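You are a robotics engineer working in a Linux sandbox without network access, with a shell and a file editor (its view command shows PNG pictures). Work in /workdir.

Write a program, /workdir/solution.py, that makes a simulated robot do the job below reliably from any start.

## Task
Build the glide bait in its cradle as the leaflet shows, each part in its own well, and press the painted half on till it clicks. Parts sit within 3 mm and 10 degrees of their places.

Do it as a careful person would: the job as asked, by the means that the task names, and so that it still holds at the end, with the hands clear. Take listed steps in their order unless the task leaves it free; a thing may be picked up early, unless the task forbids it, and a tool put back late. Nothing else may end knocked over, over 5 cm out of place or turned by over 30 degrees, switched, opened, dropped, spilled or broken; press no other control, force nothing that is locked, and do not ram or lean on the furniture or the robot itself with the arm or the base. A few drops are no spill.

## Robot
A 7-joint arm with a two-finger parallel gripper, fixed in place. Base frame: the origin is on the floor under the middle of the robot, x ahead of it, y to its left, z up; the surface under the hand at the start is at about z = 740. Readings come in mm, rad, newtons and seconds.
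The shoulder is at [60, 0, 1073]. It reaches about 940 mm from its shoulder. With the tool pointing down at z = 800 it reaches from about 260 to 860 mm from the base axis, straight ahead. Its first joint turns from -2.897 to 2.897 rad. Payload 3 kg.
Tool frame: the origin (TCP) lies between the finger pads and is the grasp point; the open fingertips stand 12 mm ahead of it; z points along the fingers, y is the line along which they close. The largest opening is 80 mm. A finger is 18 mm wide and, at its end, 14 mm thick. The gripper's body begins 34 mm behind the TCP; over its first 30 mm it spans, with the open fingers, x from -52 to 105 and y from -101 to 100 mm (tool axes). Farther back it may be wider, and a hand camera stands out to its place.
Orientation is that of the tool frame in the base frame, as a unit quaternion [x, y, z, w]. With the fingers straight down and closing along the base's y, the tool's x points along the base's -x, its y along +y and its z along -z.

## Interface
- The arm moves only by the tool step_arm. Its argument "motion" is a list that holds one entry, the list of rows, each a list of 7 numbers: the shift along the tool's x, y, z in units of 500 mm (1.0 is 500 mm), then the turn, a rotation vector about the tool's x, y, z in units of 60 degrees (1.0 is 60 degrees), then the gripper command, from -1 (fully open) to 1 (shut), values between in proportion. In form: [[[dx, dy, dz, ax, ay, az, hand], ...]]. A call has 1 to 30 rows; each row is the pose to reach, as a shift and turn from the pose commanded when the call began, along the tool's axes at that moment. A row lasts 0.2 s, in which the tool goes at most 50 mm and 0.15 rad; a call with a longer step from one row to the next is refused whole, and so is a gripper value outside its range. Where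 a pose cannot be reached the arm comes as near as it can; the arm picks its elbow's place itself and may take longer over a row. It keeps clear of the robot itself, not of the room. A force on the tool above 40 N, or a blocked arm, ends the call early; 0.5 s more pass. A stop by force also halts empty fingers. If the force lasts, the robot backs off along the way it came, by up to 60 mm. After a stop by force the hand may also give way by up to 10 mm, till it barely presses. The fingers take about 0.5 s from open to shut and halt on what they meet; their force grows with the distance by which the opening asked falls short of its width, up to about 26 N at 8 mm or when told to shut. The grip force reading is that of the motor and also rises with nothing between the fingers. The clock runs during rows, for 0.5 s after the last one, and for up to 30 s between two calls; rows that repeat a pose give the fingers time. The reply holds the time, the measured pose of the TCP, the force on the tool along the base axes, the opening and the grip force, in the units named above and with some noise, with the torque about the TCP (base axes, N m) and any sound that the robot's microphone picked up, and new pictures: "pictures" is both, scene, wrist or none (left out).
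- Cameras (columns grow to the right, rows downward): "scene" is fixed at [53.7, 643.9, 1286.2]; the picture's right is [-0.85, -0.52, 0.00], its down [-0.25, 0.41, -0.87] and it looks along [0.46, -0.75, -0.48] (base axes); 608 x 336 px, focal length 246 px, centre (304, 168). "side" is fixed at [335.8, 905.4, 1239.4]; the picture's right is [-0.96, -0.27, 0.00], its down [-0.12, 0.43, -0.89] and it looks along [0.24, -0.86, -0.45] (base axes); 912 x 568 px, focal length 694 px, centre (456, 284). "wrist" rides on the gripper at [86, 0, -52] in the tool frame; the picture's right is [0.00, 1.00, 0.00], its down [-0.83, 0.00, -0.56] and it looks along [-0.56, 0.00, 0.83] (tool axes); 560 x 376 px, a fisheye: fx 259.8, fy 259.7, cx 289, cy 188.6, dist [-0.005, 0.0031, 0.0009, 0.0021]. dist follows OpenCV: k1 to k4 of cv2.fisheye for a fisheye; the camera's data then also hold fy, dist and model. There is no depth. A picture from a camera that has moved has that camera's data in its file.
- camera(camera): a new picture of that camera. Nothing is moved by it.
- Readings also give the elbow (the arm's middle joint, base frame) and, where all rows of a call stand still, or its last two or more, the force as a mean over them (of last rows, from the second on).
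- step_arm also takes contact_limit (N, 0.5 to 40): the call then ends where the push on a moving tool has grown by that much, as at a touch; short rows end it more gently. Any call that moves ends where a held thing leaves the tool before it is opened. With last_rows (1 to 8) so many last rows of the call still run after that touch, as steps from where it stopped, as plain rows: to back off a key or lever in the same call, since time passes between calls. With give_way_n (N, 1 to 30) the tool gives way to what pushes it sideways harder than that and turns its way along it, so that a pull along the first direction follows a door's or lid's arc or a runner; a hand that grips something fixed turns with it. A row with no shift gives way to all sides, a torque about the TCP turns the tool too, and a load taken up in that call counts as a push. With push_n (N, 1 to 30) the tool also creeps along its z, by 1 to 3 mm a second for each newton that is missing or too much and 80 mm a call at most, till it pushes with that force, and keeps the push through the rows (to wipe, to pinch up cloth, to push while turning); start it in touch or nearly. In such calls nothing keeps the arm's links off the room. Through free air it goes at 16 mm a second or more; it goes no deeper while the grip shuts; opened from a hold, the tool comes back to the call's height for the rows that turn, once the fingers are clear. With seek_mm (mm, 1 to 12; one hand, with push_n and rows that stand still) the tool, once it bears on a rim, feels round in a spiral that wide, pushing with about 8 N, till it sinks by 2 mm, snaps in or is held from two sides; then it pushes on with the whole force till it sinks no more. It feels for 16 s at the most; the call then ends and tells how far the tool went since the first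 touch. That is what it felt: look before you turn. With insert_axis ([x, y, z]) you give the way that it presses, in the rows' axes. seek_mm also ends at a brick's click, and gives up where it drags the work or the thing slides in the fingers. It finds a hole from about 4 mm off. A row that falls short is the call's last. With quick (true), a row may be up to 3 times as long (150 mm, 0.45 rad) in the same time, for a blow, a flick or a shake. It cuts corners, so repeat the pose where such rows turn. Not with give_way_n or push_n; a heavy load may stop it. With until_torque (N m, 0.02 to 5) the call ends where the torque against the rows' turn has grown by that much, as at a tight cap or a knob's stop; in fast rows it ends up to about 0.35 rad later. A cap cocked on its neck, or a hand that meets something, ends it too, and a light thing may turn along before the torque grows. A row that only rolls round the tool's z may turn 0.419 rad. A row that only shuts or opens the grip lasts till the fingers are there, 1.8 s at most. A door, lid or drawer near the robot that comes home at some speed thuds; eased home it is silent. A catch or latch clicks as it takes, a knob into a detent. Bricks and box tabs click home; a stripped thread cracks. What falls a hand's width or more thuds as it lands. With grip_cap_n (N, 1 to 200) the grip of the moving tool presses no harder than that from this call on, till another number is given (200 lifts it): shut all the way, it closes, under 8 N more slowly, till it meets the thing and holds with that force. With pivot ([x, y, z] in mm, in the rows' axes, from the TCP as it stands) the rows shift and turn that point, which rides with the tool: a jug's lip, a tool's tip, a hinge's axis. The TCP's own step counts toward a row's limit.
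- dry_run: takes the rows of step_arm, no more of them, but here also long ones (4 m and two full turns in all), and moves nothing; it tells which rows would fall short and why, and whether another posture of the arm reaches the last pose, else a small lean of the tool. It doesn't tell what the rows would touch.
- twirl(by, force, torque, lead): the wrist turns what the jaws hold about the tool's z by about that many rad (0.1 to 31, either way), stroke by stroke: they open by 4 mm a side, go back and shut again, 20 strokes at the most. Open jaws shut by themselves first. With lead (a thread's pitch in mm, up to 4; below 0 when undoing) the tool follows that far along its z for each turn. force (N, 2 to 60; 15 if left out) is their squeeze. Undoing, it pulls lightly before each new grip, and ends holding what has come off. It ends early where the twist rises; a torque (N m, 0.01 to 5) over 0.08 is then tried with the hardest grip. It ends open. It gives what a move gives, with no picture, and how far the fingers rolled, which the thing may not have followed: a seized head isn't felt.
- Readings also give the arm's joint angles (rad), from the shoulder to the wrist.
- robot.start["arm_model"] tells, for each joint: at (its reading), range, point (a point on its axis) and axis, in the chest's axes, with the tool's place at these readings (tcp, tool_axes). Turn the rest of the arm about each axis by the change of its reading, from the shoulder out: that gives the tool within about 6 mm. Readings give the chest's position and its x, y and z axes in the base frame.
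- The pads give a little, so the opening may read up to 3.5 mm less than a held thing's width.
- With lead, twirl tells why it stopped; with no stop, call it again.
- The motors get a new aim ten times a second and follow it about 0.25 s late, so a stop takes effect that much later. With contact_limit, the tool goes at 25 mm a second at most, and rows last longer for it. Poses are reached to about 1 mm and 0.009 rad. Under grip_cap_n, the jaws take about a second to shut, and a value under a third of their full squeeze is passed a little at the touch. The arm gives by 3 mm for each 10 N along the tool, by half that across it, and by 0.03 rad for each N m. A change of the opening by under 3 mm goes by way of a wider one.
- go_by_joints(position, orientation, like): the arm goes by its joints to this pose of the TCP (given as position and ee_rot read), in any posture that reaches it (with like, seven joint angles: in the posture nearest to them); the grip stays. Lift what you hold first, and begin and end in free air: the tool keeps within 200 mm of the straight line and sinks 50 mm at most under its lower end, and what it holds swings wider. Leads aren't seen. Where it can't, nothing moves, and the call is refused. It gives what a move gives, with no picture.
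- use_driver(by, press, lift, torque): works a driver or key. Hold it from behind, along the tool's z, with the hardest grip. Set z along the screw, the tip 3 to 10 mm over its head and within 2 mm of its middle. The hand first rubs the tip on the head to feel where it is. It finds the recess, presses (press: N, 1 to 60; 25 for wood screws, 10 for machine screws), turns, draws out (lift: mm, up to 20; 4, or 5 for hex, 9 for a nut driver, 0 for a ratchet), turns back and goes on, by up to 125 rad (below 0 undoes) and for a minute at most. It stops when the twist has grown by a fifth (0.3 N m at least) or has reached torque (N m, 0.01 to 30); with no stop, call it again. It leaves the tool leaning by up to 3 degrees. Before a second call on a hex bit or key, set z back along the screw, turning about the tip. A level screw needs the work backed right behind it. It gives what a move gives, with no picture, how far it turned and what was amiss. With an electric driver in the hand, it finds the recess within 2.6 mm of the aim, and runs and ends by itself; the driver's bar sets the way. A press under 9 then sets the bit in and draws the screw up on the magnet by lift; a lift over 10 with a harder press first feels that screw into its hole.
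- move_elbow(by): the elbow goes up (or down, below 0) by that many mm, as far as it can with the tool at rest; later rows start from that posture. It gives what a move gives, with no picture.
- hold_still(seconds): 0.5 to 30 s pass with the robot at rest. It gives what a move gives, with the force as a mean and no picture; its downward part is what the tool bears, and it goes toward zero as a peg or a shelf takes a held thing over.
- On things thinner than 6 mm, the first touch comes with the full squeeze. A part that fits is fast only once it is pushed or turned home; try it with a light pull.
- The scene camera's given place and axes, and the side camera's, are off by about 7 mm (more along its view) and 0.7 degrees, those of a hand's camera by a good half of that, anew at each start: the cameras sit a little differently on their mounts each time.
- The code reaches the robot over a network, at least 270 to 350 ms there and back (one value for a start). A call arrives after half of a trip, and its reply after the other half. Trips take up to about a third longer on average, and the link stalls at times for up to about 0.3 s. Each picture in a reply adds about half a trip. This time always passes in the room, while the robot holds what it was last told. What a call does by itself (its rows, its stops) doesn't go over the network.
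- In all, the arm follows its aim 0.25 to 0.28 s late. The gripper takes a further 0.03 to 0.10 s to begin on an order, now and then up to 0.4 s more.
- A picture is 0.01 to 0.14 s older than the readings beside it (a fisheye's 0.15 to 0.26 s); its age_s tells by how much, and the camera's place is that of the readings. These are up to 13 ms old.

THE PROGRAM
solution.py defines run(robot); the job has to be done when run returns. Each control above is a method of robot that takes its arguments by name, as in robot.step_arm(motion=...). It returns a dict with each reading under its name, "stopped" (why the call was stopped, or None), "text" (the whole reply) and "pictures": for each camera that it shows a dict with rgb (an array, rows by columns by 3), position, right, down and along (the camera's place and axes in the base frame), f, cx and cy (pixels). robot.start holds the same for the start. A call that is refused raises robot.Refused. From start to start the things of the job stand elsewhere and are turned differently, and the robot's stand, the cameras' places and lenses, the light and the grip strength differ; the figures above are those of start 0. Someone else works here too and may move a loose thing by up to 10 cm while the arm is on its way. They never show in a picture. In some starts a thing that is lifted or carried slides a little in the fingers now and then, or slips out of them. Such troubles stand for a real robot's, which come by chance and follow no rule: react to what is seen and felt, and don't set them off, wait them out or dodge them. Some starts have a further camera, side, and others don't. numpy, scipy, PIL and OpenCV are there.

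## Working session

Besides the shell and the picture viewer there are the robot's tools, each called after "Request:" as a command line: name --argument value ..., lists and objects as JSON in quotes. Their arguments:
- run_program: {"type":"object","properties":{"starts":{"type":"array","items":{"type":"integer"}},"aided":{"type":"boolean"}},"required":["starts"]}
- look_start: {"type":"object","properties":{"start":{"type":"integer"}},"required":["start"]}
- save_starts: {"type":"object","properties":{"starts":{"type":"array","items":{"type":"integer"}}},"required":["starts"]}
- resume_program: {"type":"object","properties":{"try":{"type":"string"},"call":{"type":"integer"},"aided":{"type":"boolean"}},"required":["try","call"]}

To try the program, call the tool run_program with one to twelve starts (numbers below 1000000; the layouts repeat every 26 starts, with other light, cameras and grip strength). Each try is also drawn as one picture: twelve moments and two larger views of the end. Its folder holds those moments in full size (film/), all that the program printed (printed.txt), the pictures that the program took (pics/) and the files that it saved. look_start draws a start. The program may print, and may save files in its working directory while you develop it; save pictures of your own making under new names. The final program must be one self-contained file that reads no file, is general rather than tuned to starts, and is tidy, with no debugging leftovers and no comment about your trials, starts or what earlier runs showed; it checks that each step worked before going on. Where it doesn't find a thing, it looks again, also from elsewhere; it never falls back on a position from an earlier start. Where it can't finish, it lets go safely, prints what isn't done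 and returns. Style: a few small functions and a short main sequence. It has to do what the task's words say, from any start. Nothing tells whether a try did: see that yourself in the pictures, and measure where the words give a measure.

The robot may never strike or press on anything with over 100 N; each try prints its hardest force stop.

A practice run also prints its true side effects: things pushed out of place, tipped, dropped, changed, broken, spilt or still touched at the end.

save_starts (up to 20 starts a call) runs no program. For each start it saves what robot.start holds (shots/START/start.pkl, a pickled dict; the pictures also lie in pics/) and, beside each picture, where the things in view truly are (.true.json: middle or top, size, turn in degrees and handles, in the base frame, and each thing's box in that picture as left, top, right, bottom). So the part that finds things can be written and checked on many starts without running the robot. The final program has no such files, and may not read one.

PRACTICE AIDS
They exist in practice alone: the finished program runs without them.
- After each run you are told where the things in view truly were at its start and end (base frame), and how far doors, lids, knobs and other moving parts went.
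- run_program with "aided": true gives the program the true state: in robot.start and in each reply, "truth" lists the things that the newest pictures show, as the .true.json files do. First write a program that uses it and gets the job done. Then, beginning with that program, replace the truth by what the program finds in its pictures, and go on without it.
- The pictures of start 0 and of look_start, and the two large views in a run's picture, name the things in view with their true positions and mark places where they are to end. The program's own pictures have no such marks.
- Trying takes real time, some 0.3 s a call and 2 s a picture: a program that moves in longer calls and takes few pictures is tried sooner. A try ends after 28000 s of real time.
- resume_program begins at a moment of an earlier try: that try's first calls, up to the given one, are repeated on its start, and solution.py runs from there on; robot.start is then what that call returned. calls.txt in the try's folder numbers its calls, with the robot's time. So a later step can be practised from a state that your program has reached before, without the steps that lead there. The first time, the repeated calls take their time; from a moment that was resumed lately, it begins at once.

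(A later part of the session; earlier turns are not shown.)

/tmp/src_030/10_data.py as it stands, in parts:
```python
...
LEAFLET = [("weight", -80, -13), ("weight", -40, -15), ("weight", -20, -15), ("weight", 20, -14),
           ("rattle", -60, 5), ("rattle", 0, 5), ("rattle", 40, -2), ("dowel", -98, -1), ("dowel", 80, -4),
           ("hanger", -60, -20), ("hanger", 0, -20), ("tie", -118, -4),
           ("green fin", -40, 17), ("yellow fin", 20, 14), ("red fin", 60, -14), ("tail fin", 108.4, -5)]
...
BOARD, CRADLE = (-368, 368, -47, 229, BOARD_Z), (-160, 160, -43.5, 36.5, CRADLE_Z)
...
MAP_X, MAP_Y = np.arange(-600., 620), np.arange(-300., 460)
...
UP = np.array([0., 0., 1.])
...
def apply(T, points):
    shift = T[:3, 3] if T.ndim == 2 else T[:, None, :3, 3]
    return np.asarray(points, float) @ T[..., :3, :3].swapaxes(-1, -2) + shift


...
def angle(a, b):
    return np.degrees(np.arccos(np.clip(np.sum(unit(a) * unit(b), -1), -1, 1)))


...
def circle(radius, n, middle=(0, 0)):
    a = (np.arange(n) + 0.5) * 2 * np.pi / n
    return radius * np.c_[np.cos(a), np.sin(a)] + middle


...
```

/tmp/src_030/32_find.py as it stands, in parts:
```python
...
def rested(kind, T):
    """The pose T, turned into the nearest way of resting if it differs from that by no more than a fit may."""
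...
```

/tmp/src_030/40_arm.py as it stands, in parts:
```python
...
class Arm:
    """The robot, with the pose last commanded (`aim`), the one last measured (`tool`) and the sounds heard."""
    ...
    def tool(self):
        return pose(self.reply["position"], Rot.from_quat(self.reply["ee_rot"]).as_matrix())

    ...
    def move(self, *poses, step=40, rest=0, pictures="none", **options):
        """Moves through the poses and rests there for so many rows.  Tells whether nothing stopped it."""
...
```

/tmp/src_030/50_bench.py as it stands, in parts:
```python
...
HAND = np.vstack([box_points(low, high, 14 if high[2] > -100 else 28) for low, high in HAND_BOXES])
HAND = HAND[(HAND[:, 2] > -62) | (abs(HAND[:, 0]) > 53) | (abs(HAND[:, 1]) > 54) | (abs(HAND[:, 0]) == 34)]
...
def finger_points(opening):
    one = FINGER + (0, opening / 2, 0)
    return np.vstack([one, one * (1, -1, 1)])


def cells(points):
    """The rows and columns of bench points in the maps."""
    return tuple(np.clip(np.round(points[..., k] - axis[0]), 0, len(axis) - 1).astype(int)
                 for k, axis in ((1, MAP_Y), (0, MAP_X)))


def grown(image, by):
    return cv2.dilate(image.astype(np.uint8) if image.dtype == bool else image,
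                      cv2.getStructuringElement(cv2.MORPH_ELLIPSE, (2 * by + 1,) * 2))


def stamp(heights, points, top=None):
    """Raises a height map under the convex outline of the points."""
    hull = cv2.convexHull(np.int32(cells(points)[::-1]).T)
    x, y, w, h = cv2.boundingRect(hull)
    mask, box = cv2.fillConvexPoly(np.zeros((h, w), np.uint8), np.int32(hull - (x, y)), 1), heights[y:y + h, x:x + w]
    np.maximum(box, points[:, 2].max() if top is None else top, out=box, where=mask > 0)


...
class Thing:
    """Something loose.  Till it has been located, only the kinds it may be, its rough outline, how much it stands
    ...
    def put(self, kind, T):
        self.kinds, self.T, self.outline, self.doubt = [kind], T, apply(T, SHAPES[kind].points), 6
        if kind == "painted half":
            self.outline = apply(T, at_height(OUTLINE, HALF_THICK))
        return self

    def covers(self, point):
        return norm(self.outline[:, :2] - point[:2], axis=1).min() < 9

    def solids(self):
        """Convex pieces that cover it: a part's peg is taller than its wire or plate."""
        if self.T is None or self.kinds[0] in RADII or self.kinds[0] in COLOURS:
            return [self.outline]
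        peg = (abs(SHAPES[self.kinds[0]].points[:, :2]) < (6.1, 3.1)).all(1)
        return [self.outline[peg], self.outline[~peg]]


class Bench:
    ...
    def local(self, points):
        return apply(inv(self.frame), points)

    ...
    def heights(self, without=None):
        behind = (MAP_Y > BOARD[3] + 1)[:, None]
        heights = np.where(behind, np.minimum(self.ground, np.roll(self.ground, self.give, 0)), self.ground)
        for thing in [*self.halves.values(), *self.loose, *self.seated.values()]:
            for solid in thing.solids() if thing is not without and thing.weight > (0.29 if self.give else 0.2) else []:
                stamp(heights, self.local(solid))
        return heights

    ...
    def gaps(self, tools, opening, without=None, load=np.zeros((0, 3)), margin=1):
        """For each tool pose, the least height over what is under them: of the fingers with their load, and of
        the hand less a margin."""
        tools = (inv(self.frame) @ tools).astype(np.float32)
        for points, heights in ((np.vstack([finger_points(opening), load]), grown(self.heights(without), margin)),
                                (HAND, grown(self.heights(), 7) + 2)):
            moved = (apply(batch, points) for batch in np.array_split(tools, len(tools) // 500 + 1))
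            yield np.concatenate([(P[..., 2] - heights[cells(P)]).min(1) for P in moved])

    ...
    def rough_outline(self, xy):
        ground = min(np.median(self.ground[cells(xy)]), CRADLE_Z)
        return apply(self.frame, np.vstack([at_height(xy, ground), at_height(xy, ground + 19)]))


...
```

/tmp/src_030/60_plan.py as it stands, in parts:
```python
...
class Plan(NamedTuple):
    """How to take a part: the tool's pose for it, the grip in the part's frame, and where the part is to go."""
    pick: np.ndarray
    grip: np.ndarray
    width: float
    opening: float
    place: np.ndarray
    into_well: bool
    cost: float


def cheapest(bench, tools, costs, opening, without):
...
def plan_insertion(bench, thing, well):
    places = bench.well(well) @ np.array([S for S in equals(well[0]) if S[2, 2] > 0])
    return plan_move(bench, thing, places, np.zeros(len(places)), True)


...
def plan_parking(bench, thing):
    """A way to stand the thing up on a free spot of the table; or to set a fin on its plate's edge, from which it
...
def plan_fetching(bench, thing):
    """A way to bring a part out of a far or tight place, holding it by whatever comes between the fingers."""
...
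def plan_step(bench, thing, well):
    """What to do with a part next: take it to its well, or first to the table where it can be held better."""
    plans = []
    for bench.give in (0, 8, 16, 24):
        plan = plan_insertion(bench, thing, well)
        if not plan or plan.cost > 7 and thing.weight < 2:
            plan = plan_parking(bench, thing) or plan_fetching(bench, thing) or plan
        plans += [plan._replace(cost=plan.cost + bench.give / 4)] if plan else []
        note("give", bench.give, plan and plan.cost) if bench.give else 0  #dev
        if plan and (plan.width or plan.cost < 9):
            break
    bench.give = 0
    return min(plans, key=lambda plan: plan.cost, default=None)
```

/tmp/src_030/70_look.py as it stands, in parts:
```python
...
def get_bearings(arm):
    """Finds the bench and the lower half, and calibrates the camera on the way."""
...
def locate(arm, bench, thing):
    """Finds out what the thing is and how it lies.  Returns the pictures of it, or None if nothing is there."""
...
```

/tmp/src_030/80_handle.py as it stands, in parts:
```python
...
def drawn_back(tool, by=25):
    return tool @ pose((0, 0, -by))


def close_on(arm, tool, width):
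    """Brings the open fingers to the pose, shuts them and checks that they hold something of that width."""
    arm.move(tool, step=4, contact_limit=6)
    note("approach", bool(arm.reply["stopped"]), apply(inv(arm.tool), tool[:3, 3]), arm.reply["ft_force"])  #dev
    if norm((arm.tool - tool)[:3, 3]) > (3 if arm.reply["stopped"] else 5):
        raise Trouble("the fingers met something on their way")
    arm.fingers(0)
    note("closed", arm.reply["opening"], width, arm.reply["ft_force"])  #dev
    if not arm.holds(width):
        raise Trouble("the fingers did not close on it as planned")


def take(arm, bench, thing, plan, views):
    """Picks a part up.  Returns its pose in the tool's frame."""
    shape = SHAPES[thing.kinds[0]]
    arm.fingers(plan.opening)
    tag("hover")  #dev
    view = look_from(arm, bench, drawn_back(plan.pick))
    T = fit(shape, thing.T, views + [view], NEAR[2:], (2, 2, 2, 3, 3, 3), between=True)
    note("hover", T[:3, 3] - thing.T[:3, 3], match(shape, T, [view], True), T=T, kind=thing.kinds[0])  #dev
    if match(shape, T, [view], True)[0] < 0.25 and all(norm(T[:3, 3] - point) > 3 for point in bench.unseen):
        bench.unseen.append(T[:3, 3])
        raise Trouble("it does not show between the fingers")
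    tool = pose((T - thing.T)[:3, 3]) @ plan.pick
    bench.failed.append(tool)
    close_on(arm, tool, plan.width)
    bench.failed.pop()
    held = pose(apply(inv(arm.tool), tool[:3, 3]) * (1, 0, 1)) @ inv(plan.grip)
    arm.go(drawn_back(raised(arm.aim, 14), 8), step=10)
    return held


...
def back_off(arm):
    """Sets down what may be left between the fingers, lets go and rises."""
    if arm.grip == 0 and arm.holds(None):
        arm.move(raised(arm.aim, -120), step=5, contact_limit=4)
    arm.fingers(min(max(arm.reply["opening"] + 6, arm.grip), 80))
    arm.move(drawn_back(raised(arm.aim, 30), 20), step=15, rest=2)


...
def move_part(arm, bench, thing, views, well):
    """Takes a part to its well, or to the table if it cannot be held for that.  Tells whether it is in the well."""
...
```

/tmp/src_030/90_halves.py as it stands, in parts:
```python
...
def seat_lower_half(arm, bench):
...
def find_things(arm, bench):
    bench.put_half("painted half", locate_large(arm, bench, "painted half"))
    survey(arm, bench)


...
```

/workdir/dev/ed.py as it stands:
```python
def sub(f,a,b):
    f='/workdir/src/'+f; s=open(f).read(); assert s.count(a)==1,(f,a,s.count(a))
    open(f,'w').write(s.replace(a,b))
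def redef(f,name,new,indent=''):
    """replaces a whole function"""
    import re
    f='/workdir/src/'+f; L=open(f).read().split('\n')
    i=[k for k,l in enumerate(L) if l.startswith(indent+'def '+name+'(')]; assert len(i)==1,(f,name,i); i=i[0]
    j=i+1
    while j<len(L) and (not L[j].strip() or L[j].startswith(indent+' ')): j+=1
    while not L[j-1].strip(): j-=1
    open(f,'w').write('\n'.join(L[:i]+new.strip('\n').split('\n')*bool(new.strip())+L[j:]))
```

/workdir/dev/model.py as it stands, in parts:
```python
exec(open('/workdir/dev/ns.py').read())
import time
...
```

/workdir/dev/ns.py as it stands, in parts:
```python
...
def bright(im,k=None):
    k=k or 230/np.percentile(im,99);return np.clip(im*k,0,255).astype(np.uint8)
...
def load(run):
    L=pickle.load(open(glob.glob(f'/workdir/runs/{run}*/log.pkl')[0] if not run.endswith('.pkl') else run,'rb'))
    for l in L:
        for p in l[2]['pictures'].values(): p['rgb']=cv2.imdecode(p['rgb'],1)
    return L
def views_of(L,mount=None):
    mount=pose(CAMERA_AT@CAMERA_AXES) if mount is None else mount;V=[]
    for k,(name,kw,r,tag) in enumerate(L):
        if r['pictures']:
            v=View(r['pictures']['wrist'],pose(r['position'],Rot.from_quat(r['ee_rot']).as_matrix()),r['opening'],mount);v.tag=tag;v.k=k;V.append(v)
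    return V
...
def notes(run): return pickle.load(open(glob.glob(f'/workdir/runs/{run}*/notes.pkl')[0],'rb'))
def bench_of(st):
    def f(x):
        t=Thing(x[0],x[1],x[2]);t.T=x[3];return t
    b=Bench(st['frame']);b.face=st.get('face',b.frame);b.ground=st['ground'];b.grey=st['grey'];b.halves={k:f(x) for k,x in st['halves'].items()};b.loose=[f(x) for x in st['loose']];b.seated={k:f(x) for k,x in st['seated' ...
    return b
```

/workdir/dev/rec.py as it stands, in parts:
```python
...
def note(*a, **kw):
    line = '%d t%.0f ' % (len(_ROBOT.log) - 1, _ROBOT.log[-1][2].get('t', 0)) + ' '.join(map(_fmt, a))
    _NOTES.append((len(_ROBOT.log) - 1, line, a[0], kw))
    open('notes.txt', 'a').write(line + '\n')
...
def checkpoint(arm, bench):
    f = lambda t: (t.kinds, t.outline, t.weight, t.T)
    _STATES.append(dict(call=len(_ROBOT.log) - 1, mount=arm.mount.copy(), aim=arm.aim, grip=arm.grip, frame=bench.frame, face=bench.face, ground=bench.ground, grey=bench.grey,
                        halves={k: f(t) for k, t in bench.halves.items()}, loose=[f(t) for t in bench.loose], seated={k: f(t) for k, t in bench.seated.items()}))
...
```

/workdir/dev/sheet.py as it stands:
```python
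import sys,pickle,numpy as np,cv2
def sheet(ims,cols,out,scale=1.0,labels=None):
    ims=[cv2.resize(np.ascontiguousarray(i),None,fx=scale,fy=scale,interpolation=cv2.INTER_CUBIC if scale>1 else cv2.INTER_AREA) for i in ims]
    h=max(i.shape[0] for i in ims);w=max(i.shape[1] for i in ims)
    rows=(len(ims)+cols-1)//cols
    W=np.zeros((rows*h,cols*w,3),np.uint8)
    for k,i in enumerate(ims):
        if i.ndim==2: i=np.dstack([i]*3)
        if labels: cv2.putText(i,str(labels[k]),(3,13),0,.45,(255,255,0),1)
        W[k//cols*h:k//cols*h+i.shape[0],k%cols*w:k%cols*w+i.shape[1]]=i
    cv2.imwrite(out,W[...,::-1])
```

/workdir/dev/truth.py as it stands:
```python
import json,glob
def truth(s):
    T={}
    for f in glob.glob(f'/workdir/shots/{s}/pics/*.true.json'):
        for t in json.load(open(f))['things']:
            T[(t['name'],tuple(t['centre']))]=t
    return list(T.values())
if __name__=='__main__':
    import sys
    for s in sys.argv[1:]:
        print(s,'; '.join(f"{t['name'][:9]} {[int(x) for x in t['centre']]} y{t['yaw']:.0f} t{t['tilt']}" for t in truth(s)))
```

View /tmp/a.png

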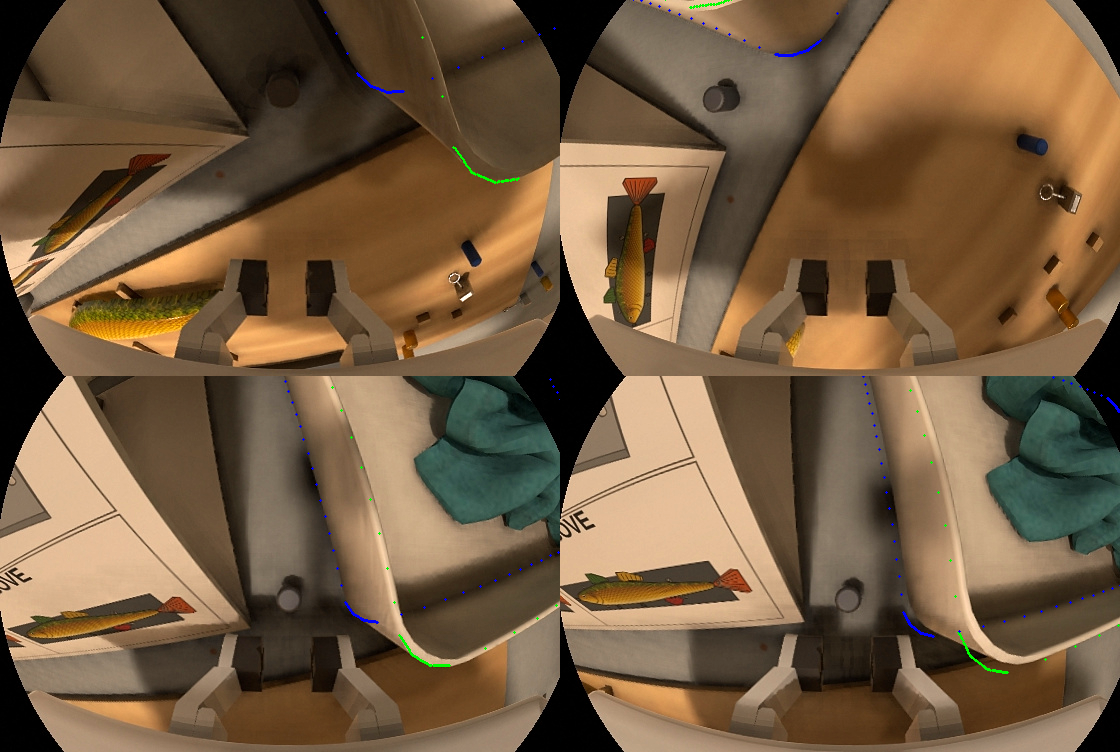

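```bash
cd /workdir; for r in 022_start27 022_start30 022_start32 024_start24 026_start73 030_start102 030_start103 030_start89 030_start90; do echo == $r; python3 dev/brief.py $r | grep -B1 -E "give (8|16|24)" | grep -v '^--' | cut -c1-150 | head -8; done; python3 dev/brief.py 030_start79:230:600 | grep -E "\[23[0-9.]+ 2[67][0-9.]+ |give|TROUBLE|AGAIN|stock" | cut -c1-150
```

```text
== 022_start27
== 022_start30
== 022_start32
== 024_start24
291 0.71 rattle [235. 268. -29.8] u[-0.02 -0.02 1.] 0.90
291 t1051 give 8 |insert 6.54 12 20 lean 30 30 hov0.80 w10.30 L-0.7 S7.9/.57 S0.6/.81
== 026_start73
160 0.59 dowel [243.3 257. -29.7] u[0.01 -0. 1.] 0.86
160 t551 give 8 |park 4.43 8 16 lean 30 30 hov0.27 w6.90 L4.6
226 0.35 tie [-239.7 299. -43.2] u[0.05 0.43 0.9] 0.52
226 t751 give 24
== 030_start102
123 0.69 rattle [235.2 267.9 -29.8] u[-0. -0.01 1.] 0.88
123 t385 give 8 12.63
123 t385 give 16 4.34 |insert 8.34 12 20 lean 25 25 hov0.79 w10.60 L-1.0 S0.1/.62
== 030_start103
320 1.00 green fin [-417.3 161.6 -29.6] u[-0.01 -0.27 0.96] 0.87
320 t1133 give 8 10.08
320 t1133 give 16 10.08
320 t1133 give 24 10.08 |park 10.08 None 22 lean 32 32 hov0.82 w12.20 L4.4
== 030_start89
284 1.00 green fin [-385. 190.4 -29.7] u[-0.01 0. 1.] 0.84
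284 t888 give 8 6.78 |park 8.78 None 22 lean 42 42 hov0.86 w11.70
== 030_start90
127 0.51 weight [234.7 250.4 -29.4] u[0.01 0.01 1.] 0.75
127 t410 give 8 3.08 |insert 5.08 12 20 lean 20 20 hov0.68 w10.50 L5.5 L5.9 L5.9 L5.9 L5.7 L0.3 S0.1/.55
272 stock
349 0.50 weight [232.7 275. -29.7] u[0.01 0. 1.] 0.64
349 t1722 give 8 16.87 |park 18.87 12 20 lean 50 50 hov0.87 app!0.,-0.4,3.6
352 t1738 TROUBLE weight the fingers met something on their way [228.6 266. -13.6]
356 0.50 weight [232.6 275.2 -29.9] u[-0.01 -0. 1.] 0.73
377 stock
422 stock
```

```bash
cd /workdir; diff -r src /tmp/src_030 && echo same; grep -vE " off | face " runs/022_start27/notes.txt | grep -E "give|plan|approach" | tr -s ' ' | cut -c1-130 | head -8; python3 dev/brief.py 021_start27:150:200 | cut -c1-170 | head -20; python3 dev/brief.py 030_start90:127:150 | cut -c1-170 | head; sed -n '/^13[0-9] /p;/^14[0-9] /p' runs/030_start90/notes.txt | grep -E "lowered|in hand|approach|closed|hover" | tr -s ' ' | cut -c1-110
```

```text
same
17 t67 approach False [ 0.54 -0.77 0.14] (-1.00 -0.10 0.00)
52 t179 approach False [-1.1 -0.2 0.3] (0.30 0.20 -0.10)
81 t271 approach False [-0.3 1.1 -0.5] (-0.80 0.50 -0.30)
137 t396 TRY red fin give [ 0.9 -0.4 6. ] [ 0.5 -0.3 2.3] (0.40 -0.10 -0.70) 3.10 [ 0.2 -1.4 0.1] 0.94 
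161 t447 TRY red fin give [-0.9 1.2 6.1] [-1. 0.8 5.9] (-1.00 -1.20 3.40) 3.00 [ 0.03 -0.44 0.11] 0.93 1.0]]
185 t499 TRY red fin give [1.1 1. 6.2] [-0.1 0. 4.8] (-0.20 -1.30 0.40) 3.00 [ 0.3 -1.2 0.1] 0.93 
210 t557 TRY red fin give [-1. -1.4 6.1] [-0.2 -1.1 4.6] (0.80 -0.30 0.10) 3.00 [-0.9 -1.1 0.1] 0.95 
235 t615 TRY red fin give [ 0.9 -0.4 6.4] [ 0.2 -0.5 3.7] (1.00 -0.30 -0.20) 3.10 [-0.7 -1.3 0.1] 0.93 
== /workdir/runs/021_start27/notes.txt

151 0.35 weight [234.5 274.3 -29.9] u[-0.03 -0.01 1.] 0.72
151 t466 give 8 |park 5.88 None 18 lean 33.95 33.95 hov0.79 app!-0.4,0.1,6.1
154 t498 TROUBLE weight the fingers met something on their way
158 0.35 weight [234.1 274.3 -30.1] u[0. -0. 1.] 0.72
160 0.35 weight [234.3 274.3 -29.8] u[0.01 0. 1.] 0.74
160 t515 give 8 |park 9.97 12 20 lean 45 45 hov0.88 app!-0.5,0.8,3.6
163 t536 TROUBLE weight the fingers met something on their way
167 0.35 weight [234.4 274.5 -29.3] u[-0.01 -0.01 1.] 0.65
169 0.35 weight [234.6 274.3 -29.7] u[-0.02 0. 1.] 0.67
169 t553 give 8 |park 9.92 12 20 lean 45 45 hov0.89 w10.30 ih(-4.9 0.1>.) L4.3
181 2 weight [90. -160.5 -30.] u[-0. -0. 1.] 0.82 |insert 0.40 12 20 lean 0 0 hov0.85 w10.70 ih(-2. .>.9) L0.5 S0.2/.75
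193 0.68 rattle [419.9 -49.6 -30.2] u[0. -0.01 1.] 0.89 |insert 0.42 12 20 lean 0 0 hov0.86 w10.40
== /workdir/runs/030_start90/notes.txt

127 0.51 weight [234.7 250.4 -29.4] u[0.01 0.01 1.] 0.75
127 t410 give 8 3.08 |insert 5.08 12 20 lean 20 20 hov0.68 w10.50 L5.5 L5.9 L5.9 L5.9 L5.7 L0.3
130 t426 hover [ 0.01 -0.05 -0.13] (0.68 175.78)
131 t429 approach False [-1.7 0.7 0.4] (0.70 0.80 0.10)
132 t430 closed 10.50 12 (-0.40 1.10 0.00)
135 t439 in hand 0.25 0.87 0.89 9.70
137 t443 lowered [0.1 0.3 5.5] (1.50 0.50 0.10) True
138 t445 in hand 0.30 0.86 0.90 9.70
140 t449 lowered [0.3 1.3 5.9] (-0.40 -0.10 2.90) True
141 t451 in hand 0.38 0.88 0.90 9.70
143 t455 lowered [1. 0.4 5.9] (-1.00 -0.80 2.60) True
145 t459 lowered [0.8 1. 5.9] (-0.10 -0.50 0.40) True
147 t462 lowered [0.2 0.7 5.7] (0.10 -1.10 0.90) True
149 t466 lowered [ 0.3 -1.1 0.3] (2.20 -1.80 0.60) False
```

```bash
cd /workdir; python3 - <<'E'
exec(open('/workdir/dev/ed.py').read())
redef('50_bench.py','heights','''
    def heights(self, without=None, give=0):
        behind = (MAP_Y > BOARD[3] + 1)[:, None]
        heights = np.where(behind, np.minimum(self.ground, np.roll(self.ground, give, 0)), self.ground)
        for thing in [*self.halves.values(), *self.loose, *self.seated.values()]:
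            if thing is not without and thing.weight > (0.29 if self.give else 0.2):
                for solid in thing.solids():
                    stamp(heights, self.local(solid))
        return heights
''','    ')
sub('50_bench.py','''        for points, heights in ((np.vstack([finger_points(opening), load]), grown(self.heights(without), margin)),
                                (HAND, grown(self.heights(), 7) + 2)):
''','''        fingers = np.vstack([finger_points(opening), load]), grown(self.heights(without, max(self.give - 16, 0)), margin)
        for points, heights in (fingers, (HAND, grown(self.heights(None, self.give), 7) + 2)):
''')
E
cat > /tmp/p79.py <<'E'
exec(open('/workdir/dev/ns.py').read())
for run,k,kind in (('030_start79',102,'weight'),('030_start102',123,'rattle'),('030_start90',127,'weight'),('021_start27',151,'weight'),('026_start73',160,'dowel'),('030_start89',284,'green fin')):
    N,S=notes(run);st=[s for s in S if s['call']<k][-1];b=bench_of(st)
    T=[n[3]['T'] for n in N if n[0]==k and n[2]=='see'][0]
    th=min(b.loose,key=lambda t:norm(t.middle-T[:3,3]));th.put(kind,rested(kind,T));w=[w for w in LEAFLET if w not in b.seated][0]
    b.loose=[o for o in b.loose if o.T is not None or not th.covers(o.middle)]
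    def show(n,p):
        if not p: print(' ',n,None);return
        F=inv(b.frame)@p.pick;P=apply(F,HAND);Q=apply(F,finger_points(p.opening))
        need=min(g for g in range(-12,40) if (P[:,2]-np.roll(b.ground,g,0)[cells(P)]).min()>0 or g==39)
        print(' ',n,round(p.cost,1),p.width,p.opening,'lean',round(angle(p.pick[:3,2],-UP)),'y',F[:3,1].round(2),'peg',apply(inv(p.pick),th.T[:3,3]).round(1),'nudge',need,'fing',(Q[:,2]-b.ground[cells(Q)]).min().round(1),Q[:,0].min().round(1))
    print(run,b.local(T[:3,3]),'sheet side',MAP_X[(b.ground[300+300]>-30)&(MAP_X<240)].max());show("step",plan_step(b,th,w))
    if '79' in run or '27' in run:
      for b.give in (8,16):
        print('give',b.give);show('ins',plan_insertion(b,th,w));show('park',plan_parking(b,th));show('fetch',plan_fetching(b,th))
E
python3 /tmp/p79.py
```

```text
030_start79 [232.66 275.08 -29.36] sheet side 210.0
  step 13.8 12 20.0 lean 40 y [1.   0.03 0.  ] peg [ 4.   0.  13.4] nudge 16 fing -34.9 199.1
give 8
  ins None
  park None
  fetch None
give 16
  ins None
  park None
  fetch None
030_start102 [235.24 267.94 -29.76] sheet side 232.0
  step 12.9 12 20.0 lean 25 y [-1.    0.04  0.  ] peg [-4.   0.  15.4] nudge 16 fing -30.3 200.1
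030_start90 [234.66 250.39 -29.45] sheet side 212.0
  step 5.1 12 20.0 lean 20 y [-0.99  0.14 -0.  ] peg [-2.   0.  14.4] nudge 1 fing 8.1 197.4
021_start27 [234.48 274.34 -29.86] sheet side 212.0
  step 12.1 12 20.0 lean 35 y [ 1.   -0.06 -0.  ] peg [ 4.  -0.  13.4] nudge 14 fing -34.1 198.3
give 8
  ins None
  park None
  fetch None
give 16
  ins None
  park None
  fetch None
026_start73 [243.32 256.99 -29.66] sheet side 232.0
  step 10.4 8 16.0 lean 15 y [-0.99  0.13  0.  ] peg [-6.   0.  14.4] nudge 11 fing -59.0 208.3
030_start89 [-384.97  190.45  -29.67] sheet side 226.0
  step 8.8 None 22.0 lean 42 y [0.71 0.71 0.  ] peg [-8.  -0.  14.6] nudge -3 fing 1.7 -410.5
```

```bash
cd /workdir; cp /tmp/src_030/50_bench.py src/; python3 - <<'E'
exec(open('/workdir/dev/ed.py').read())
sub('50_bench.py','''            for solid in thing.solids() if thing is not without and thing.weight > (0.29 if self.give else 0.2) else []:
                stamp(heights, self.local(solid))
''','''            if thing is not without and thing.weight > (0.29 if self.give else 0.2):
                for solid in thing.solids():
                    stamp(heights, self.local(solid))
''')
sub('60_plan.py','''    into_well: bool
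    cost: float
''','''    into_well: bool
    cost: float
    nudges: bool = False
''')
sub('60_plan.py','plan._replace(cost=plan.cost + bench.give / 4)','plan._replace(cost=plan.cost + bench.give / 4, nudges=bench.give > 0)')
sub('80_handle.py','''def close_on(arm, tool, width):''','''def close_on(arm, tool, width, force=6):''')
sub('80_handle.py','''    arm.move(tool, step=4, contact_limit=6)
    note("approach"''','''    arm.move(tool, step=4, contact_limit=force)
    note("approach"''')
sub('80_handle.py','close_on(arm, tool, plan.width)','close_on(arm, tool, plan.width, 18 if plan.nudges else 6)')
E
cat > dev/exp4.py <<'E'


def run(robot):
    global close_on
    arm = Arm(robot)
    bench = get_bearings(arm)
    seat_lower_half(arm, bench)
    find_things(arm, bench); checkpoint(arm, bench)
    real = close_on
    def slow(arm, tool, width, force=6):
        for back in (20, 16, 12, 8, 4):
            arm.move(drawn_back(tool, back), step=2, rest=3, pictures="wrist")
            F = np.array(arm.reply["ft_force"])
            note("creep", back, apply(inv(arm.tool), tool[:3, 3]), F @ arm.tool[:3, :3], np.array(arm.reply["wrist_torque"]) @ arm.tool[:3, :3] * 1000)
            if norm(F) > 18: break
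        real(arm, tool, width, force)
    close_on = slow
    for _ in range(3):
        thing = Thing(["weight"], bench.rough_outline(circle(10, 8, (233, 275)))); bench.loose = [t for t in bench.loose if norm(t.middle - thing.middle) > 15] + [thing]
        views = locate(arm, bench, thing)
        try:
            move_part(arm, bench, thing, views, LEAFLET[0]); break
        except Trouble as t:
            print(t); back_off(arm)
    back_off(arm)
E
dev/build.sh dev/exp4.py dev/rec.py
```

```text
1850 solution.py
```

Request:
run_program --starts '[79,27]'

```text
start 79: the program ran to its end; ended at 258 s after 76 calls; force stops 0; side effects: none; picture: runs/031_start79/film.png
truly, at the start (base frame, mm): lower bait half middle [656.0, 253.0, 765.0], turned -90.0 degrees; grey lead weight middle [835.0, -34.0, 749.0], turned -154.0 degrees; grey lead weight middle [567.0, -67.0, 758.0], turned -174.0 degrees; grey lead weight middle [769.0, -164.0, 758.0], turned 18.0 degrees; grey lead weight middle [760.0, -31.0, 758.0], turned 44.0 degrees; brass rattle middle [512.0, -221.0, 749.0], turned 92.0 degrees; brass rattle middle [587.0, -31.0, 758.0], turned -118.0 degrees; brass rattle middle [543.0, -22.0, 758.0], turned -52.0 degrees; blue dowel middle [700.0, -92.0, 758.0], turned 51.0 degrees; blue dowel middle [582.0, -185.0, 749.0], turned -91.0 degrees; short hook hanger middle [661.0, -83.0, 754.0], turned 112.0 degrees; short hook hanger middle [666.0, -233.0, 749.0], turned -79.0 degrees; long line tie middle [506.0, -170.0, 749.0], turned -104.0 degrees; green back fin middle [728.0, 395.0, 758.0], turned -14.0 degrees; yellow back fin middle [528.0, 614.0, 745.0], turned 74.0 degrees; red belly fin middle [648.0, 484.0,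 758.0], turned -96.0 degrees
truly, at the end (base frame, mm): lower bait half middle [558.0, 198.0, 771.0], turned -90.0 degrees; grey lead weight middle [400.0, 109.0, 749.0], turned -18.0 degrees; grey lead weight middle [567.0, -67.0, 758.0], turned -174.0 degrees; grey lead weight middle [769.0, -164.0, 758.0], turned 18.0 degrees; grey lead weight middle [760.0, -31.0, 758.0], turned 44.0 degrees; brass rattle middle [512.0, -221.0, 749.0], turned 92.0 degrees; brass rattle middle [587.0, -31.0, 758.0], turned -118.0 degrees; brass rattle middle [543.0, -22.0, 758.0], turned -52.0 degrees; blue dowel middle [700.0, -92.0, 758.0], turned 51.0 degrees; blue dowel middle [582.0, -185.0, 749.0], turned -91.0 degrees; short hook hanger middle [661.0, -83.0, 754.0], turned 112.0 degrees; short hook hanger middle [666.0, -233.0, 749.0], turned -79.0 degrees; long line tie middle [506.0, -170.0, 749.0], turned -104.0 degrees; green back fin middle [728.0, 395.0, 758.0], turned -14.0 degrees; yellow back fin middle [528.0, 614.0, 745.0], turned 74.0 degrees; red belly fin middle [648.0, 484.0, 758.0], turned -96.0 degrees
calls 76 pictures 57 cpu 43 wall 234 sim 257.7

start 27: the program ran to its end; ended at 296 s after 89 calls; force stops 0; side effects: none; picture: runs/031_start27/film.png
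truly, at the start (base frame, mm): lower bait half middle [656.0, 254.0, 765.0], turned -90.0 degrees; grey lead weight middle [835.0, -34.0, 749.0], turned -154.0 degrees; grey lead weight middle [567.0, -67.0, 758.0], turned -174.0 degrees; grey lead weight middle [769.0, -164.0, 758.0], turned 18.0 degrees; grey lead weight middle [760.0, -31.0, 758.0], turned 44.0 degrees; brass rattle middle [512.0, -221.0, 749.0], turned 92.0 degrees; brass rattle middle [587.0, -31.0, 758.0], turned -118.0 degrees; brass rattle middle [543.0, -22.0, 758.0], turned -52.0 degrees; blue dowel middle [700.0, -92.0, 758.0], turned 51.0 degrees; blue dowel middle [583.0, -185.0, 749.0], turned -91.0 degrees; short hook hanger middle [661.0, -83.0, 754.0], turned 112.0 degrees; short hook hanger middle [666.0, -233.0, 749.0], turned -79.0 degrees; long line tie middle [506.0, -170.0, 749.0], turned -104.0 degrees; green back fin middle [727.0, 396.0, 758.0], turned -14.0 degrees; yellow back fin middle [528.0, 615.0, 745.0], turned 74.0 degrees; red belly fin middle [648.0, 484.0, 758.0], turned -96.0 degrees
truly, at the end (base frame, mm): lower bait half middle [558.0, 199.0, 771.0], turned -90.0 degrees; grey lead weight middle [400.0, 109.0, 749.0], turned -17.0 degrees; grey lead weight middle [567.0, -67.0, 758.0], turned -174.0 degrees; grey lead weight middle [769.0, -164.0, 758.0], turned 18.0 degrees; grey lead weight middle [760.0, -31.0, 758.0], turned 44.0 degrees; brass rattle middle [512.0, -221.0, 749.0], turned 92.0 degrees; brass rattle middle [587.0, -31.0, 758.0], turned -118.0 degrees; brass rattle middle [543.0, -22.0, 758.0], turned -52.0 degrees; blue dowel middle [700.0, -92.0, 758.0], turned 51.0 degrees; blue dowel middle [583.0, -185.0, 749.0], turned -91.0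 degrees; short hook hanger middle [661.0, -83.0, 754.0], turned 112.0 degrees; short hook hanger middle [666.0, -233.0, 749.0], turned -79.0 degrees; long line tie middle [506.0, -170.0, 749.0], turned -104.0 degrees; green back fin middle [727.0, 396.0, 758.0], turned -14.0 degrees; yellow back fin middle [528.0, 615.0, 745.0], turned 74.0 degrees; red belly fin middle [648.0, 484.0, 758.0], turned -96.0 degrees
the fingers met something on their way
calls 89 pictures 64 cpu 49 wall 281 sim 295.5
```

```bash
cd /workdir; for s in 79 27; do echo == $s; awk '/ stock /{n++} n>=1' runs/031_start$s/notes.txt | grep -vE " off | face | stock " | tr -s ' '| sed 's/stopped in.*//' | cut -c1-135; done; cat > /tmp/w2.py <<'E'
exec(open('/workdir/dev/ns.py').read())
ims=[]
for run in ('031_start79','031_start27'):
    N,S=notes(run);V=views_of(load(run),S[0]['mount']);ks=[n[0] for n in N if n[2]=='creep']
    W=[v for v in V if v.k in ks];ims.append(np.hstack([cv2.resize(bright(v.rgb[130:350,150:450]),None,fx=1.35,fy=1.35) for v in (W[0],W[min(3,len(W)-2)],W[-1])]))
cv2.imwrite('/tmp/a.png',np.vstack(ims)[...,::-1])
E
python3 /tmp/w2.py
```

```text
== 79
58 t205 see (weight) 1.00 weight [233.5 275.1 -29.7] up [-0.01 -0.01 1. ] 0.65 [ 0. -0.1]
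58 t205 give 8 12.79
58 t205 give 16 3.65
58 t205 plan (weight -80 -13) park 7.65 12 20.00 lean 30.00 30.00 grip [-10.7 0. 10.5]
61 t225 hover [ 0.04 0.06 -0.27] (0.85 174.08)
62 t227 creep 20 [ 0. 0.3 20.6] [-0.5 -0.4 1.1] [42.4 1.6 10.1]
63 t229 creep 16 [-0.2 -0.3 16.8] [-0.57 0.59 -0.48] [ 10.4 -19.3 28.7]
64 t231 creep 12 [ 1.5 -0.8 15.1] [ 0.1 -0.6 -6.5] [-97.6 -65.2 33.6]
65 t234 creep 8 [ 3.2 -1.3 13.6] [ -0.5 -0. -10.4] [-200.5 -111. 47.9]
66 t236 creep 4 [ 4.8 -1.8 11.8] [ -1.6 0.4 -14.8] [-312.1 -134.6 56.2]
67 t237 approach False [ 0.66 -0.37 0.31] (0.50 0.40 0.20)
68 t238 closed 10.40 12 (-0.70 0.50 -0.10)
71 t248 in hand 0.28 0.82 0.85 10.40
72 t251 lowered [0.8 0.3 4.4] (1.00 0.80 1.20) True
== 27
57 t196 see (weight) 1.00 weight [233.7 274.8 -29.1] up [-0.01 -0. 1. ] 0.69 [ 0. -0.]
57 t196 give 8 12.55
57 t196 give 16 4.57
57 t196 plan (weight -80 -13) park 8.57 12 20.00 lean 30.00 30.00 grip [-11.4 0. 7.7]
60 t216 hover [-0.01 0. -0.28] (0.69 181.05)
61 t218 creep 20 [ 0.3 -0.6 19.6] [-0.35 0.63 -0.49] [ 23.6 -9.2 -36.8]
62 t220 creep 16 [ 0.2 -0.4 16.5] [ 0.31 0.63 -0.18] [-13.4 2.3 -3.8]
63 t222 creep 12 [ 1.9 -0.9 14.9] [-0.1 -0.2 -5.4] [-99. -81.1 11.2]
64 t224 creep 8 [ 3.9 -1. 13. ] [-2. 0.8 -8.9] [-209.4 -94.7 53. ]
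65 t227 creep 4 [ 4.5 -1.2 11.7] [ -1.8 1.4 -15.1] [-295.3 -128.3 46.4]
66 t228 approach False [ 6.5 -1.2 9.3] (-5.30 1.80 17.40)
71 t246 see (weight) 1.00 weight [233.7 274.8 -29.5] up [0.01 0.02 1. ] 0.81 [-0. 0.1]
71 t246 give 8 15.65
71 t246 give 16 6.62
71 t246 plan (weight -80 -13) park 10.62 12 20.00 lean 30.00 30.00 grip [-10.7 0. 10.5]
74 t264 hover [-0.02 -0.06 -0.2 ] (0.79 180.98)
75 t266 creep 20 [-0.2 -0.1 20.8] [ 0.53 -0.25 -0.19] [ 7.2 -17. 41.9]
76 t268 creep 16 [-0. -0.5 16.4] [-0.14 -0.58 0.89] [ 0.9 21.8 11.1]
77 t271 creep 12 [ 0.4 0.1 11.3] [-0.16 0.53 -0.14] [ 17.4 2.3 -33. ]
78 t273 creep 8 [-0.3 -0.6 7.4] [-0.52 -0.21 0.65] [ 8.7 12.1 29.6]
79 t275 creep 4 [ 1.3 -0.2 5.7] [-0.1 -0.3 -4.5] [-79. -23.7 -0.7]
80 t276 approach False [ 2.3 -0.5 4.2] (-3.70 0.70 7.60)
81 t277 closed 10.40 12 (-1.80 0.30 5.80)
84 t286 in hand 0.36 0.88 0.86 10.40
85 t289 lowered [ 0.5 -0.8 4.8] (0.60 -0.80 0.80) True
```

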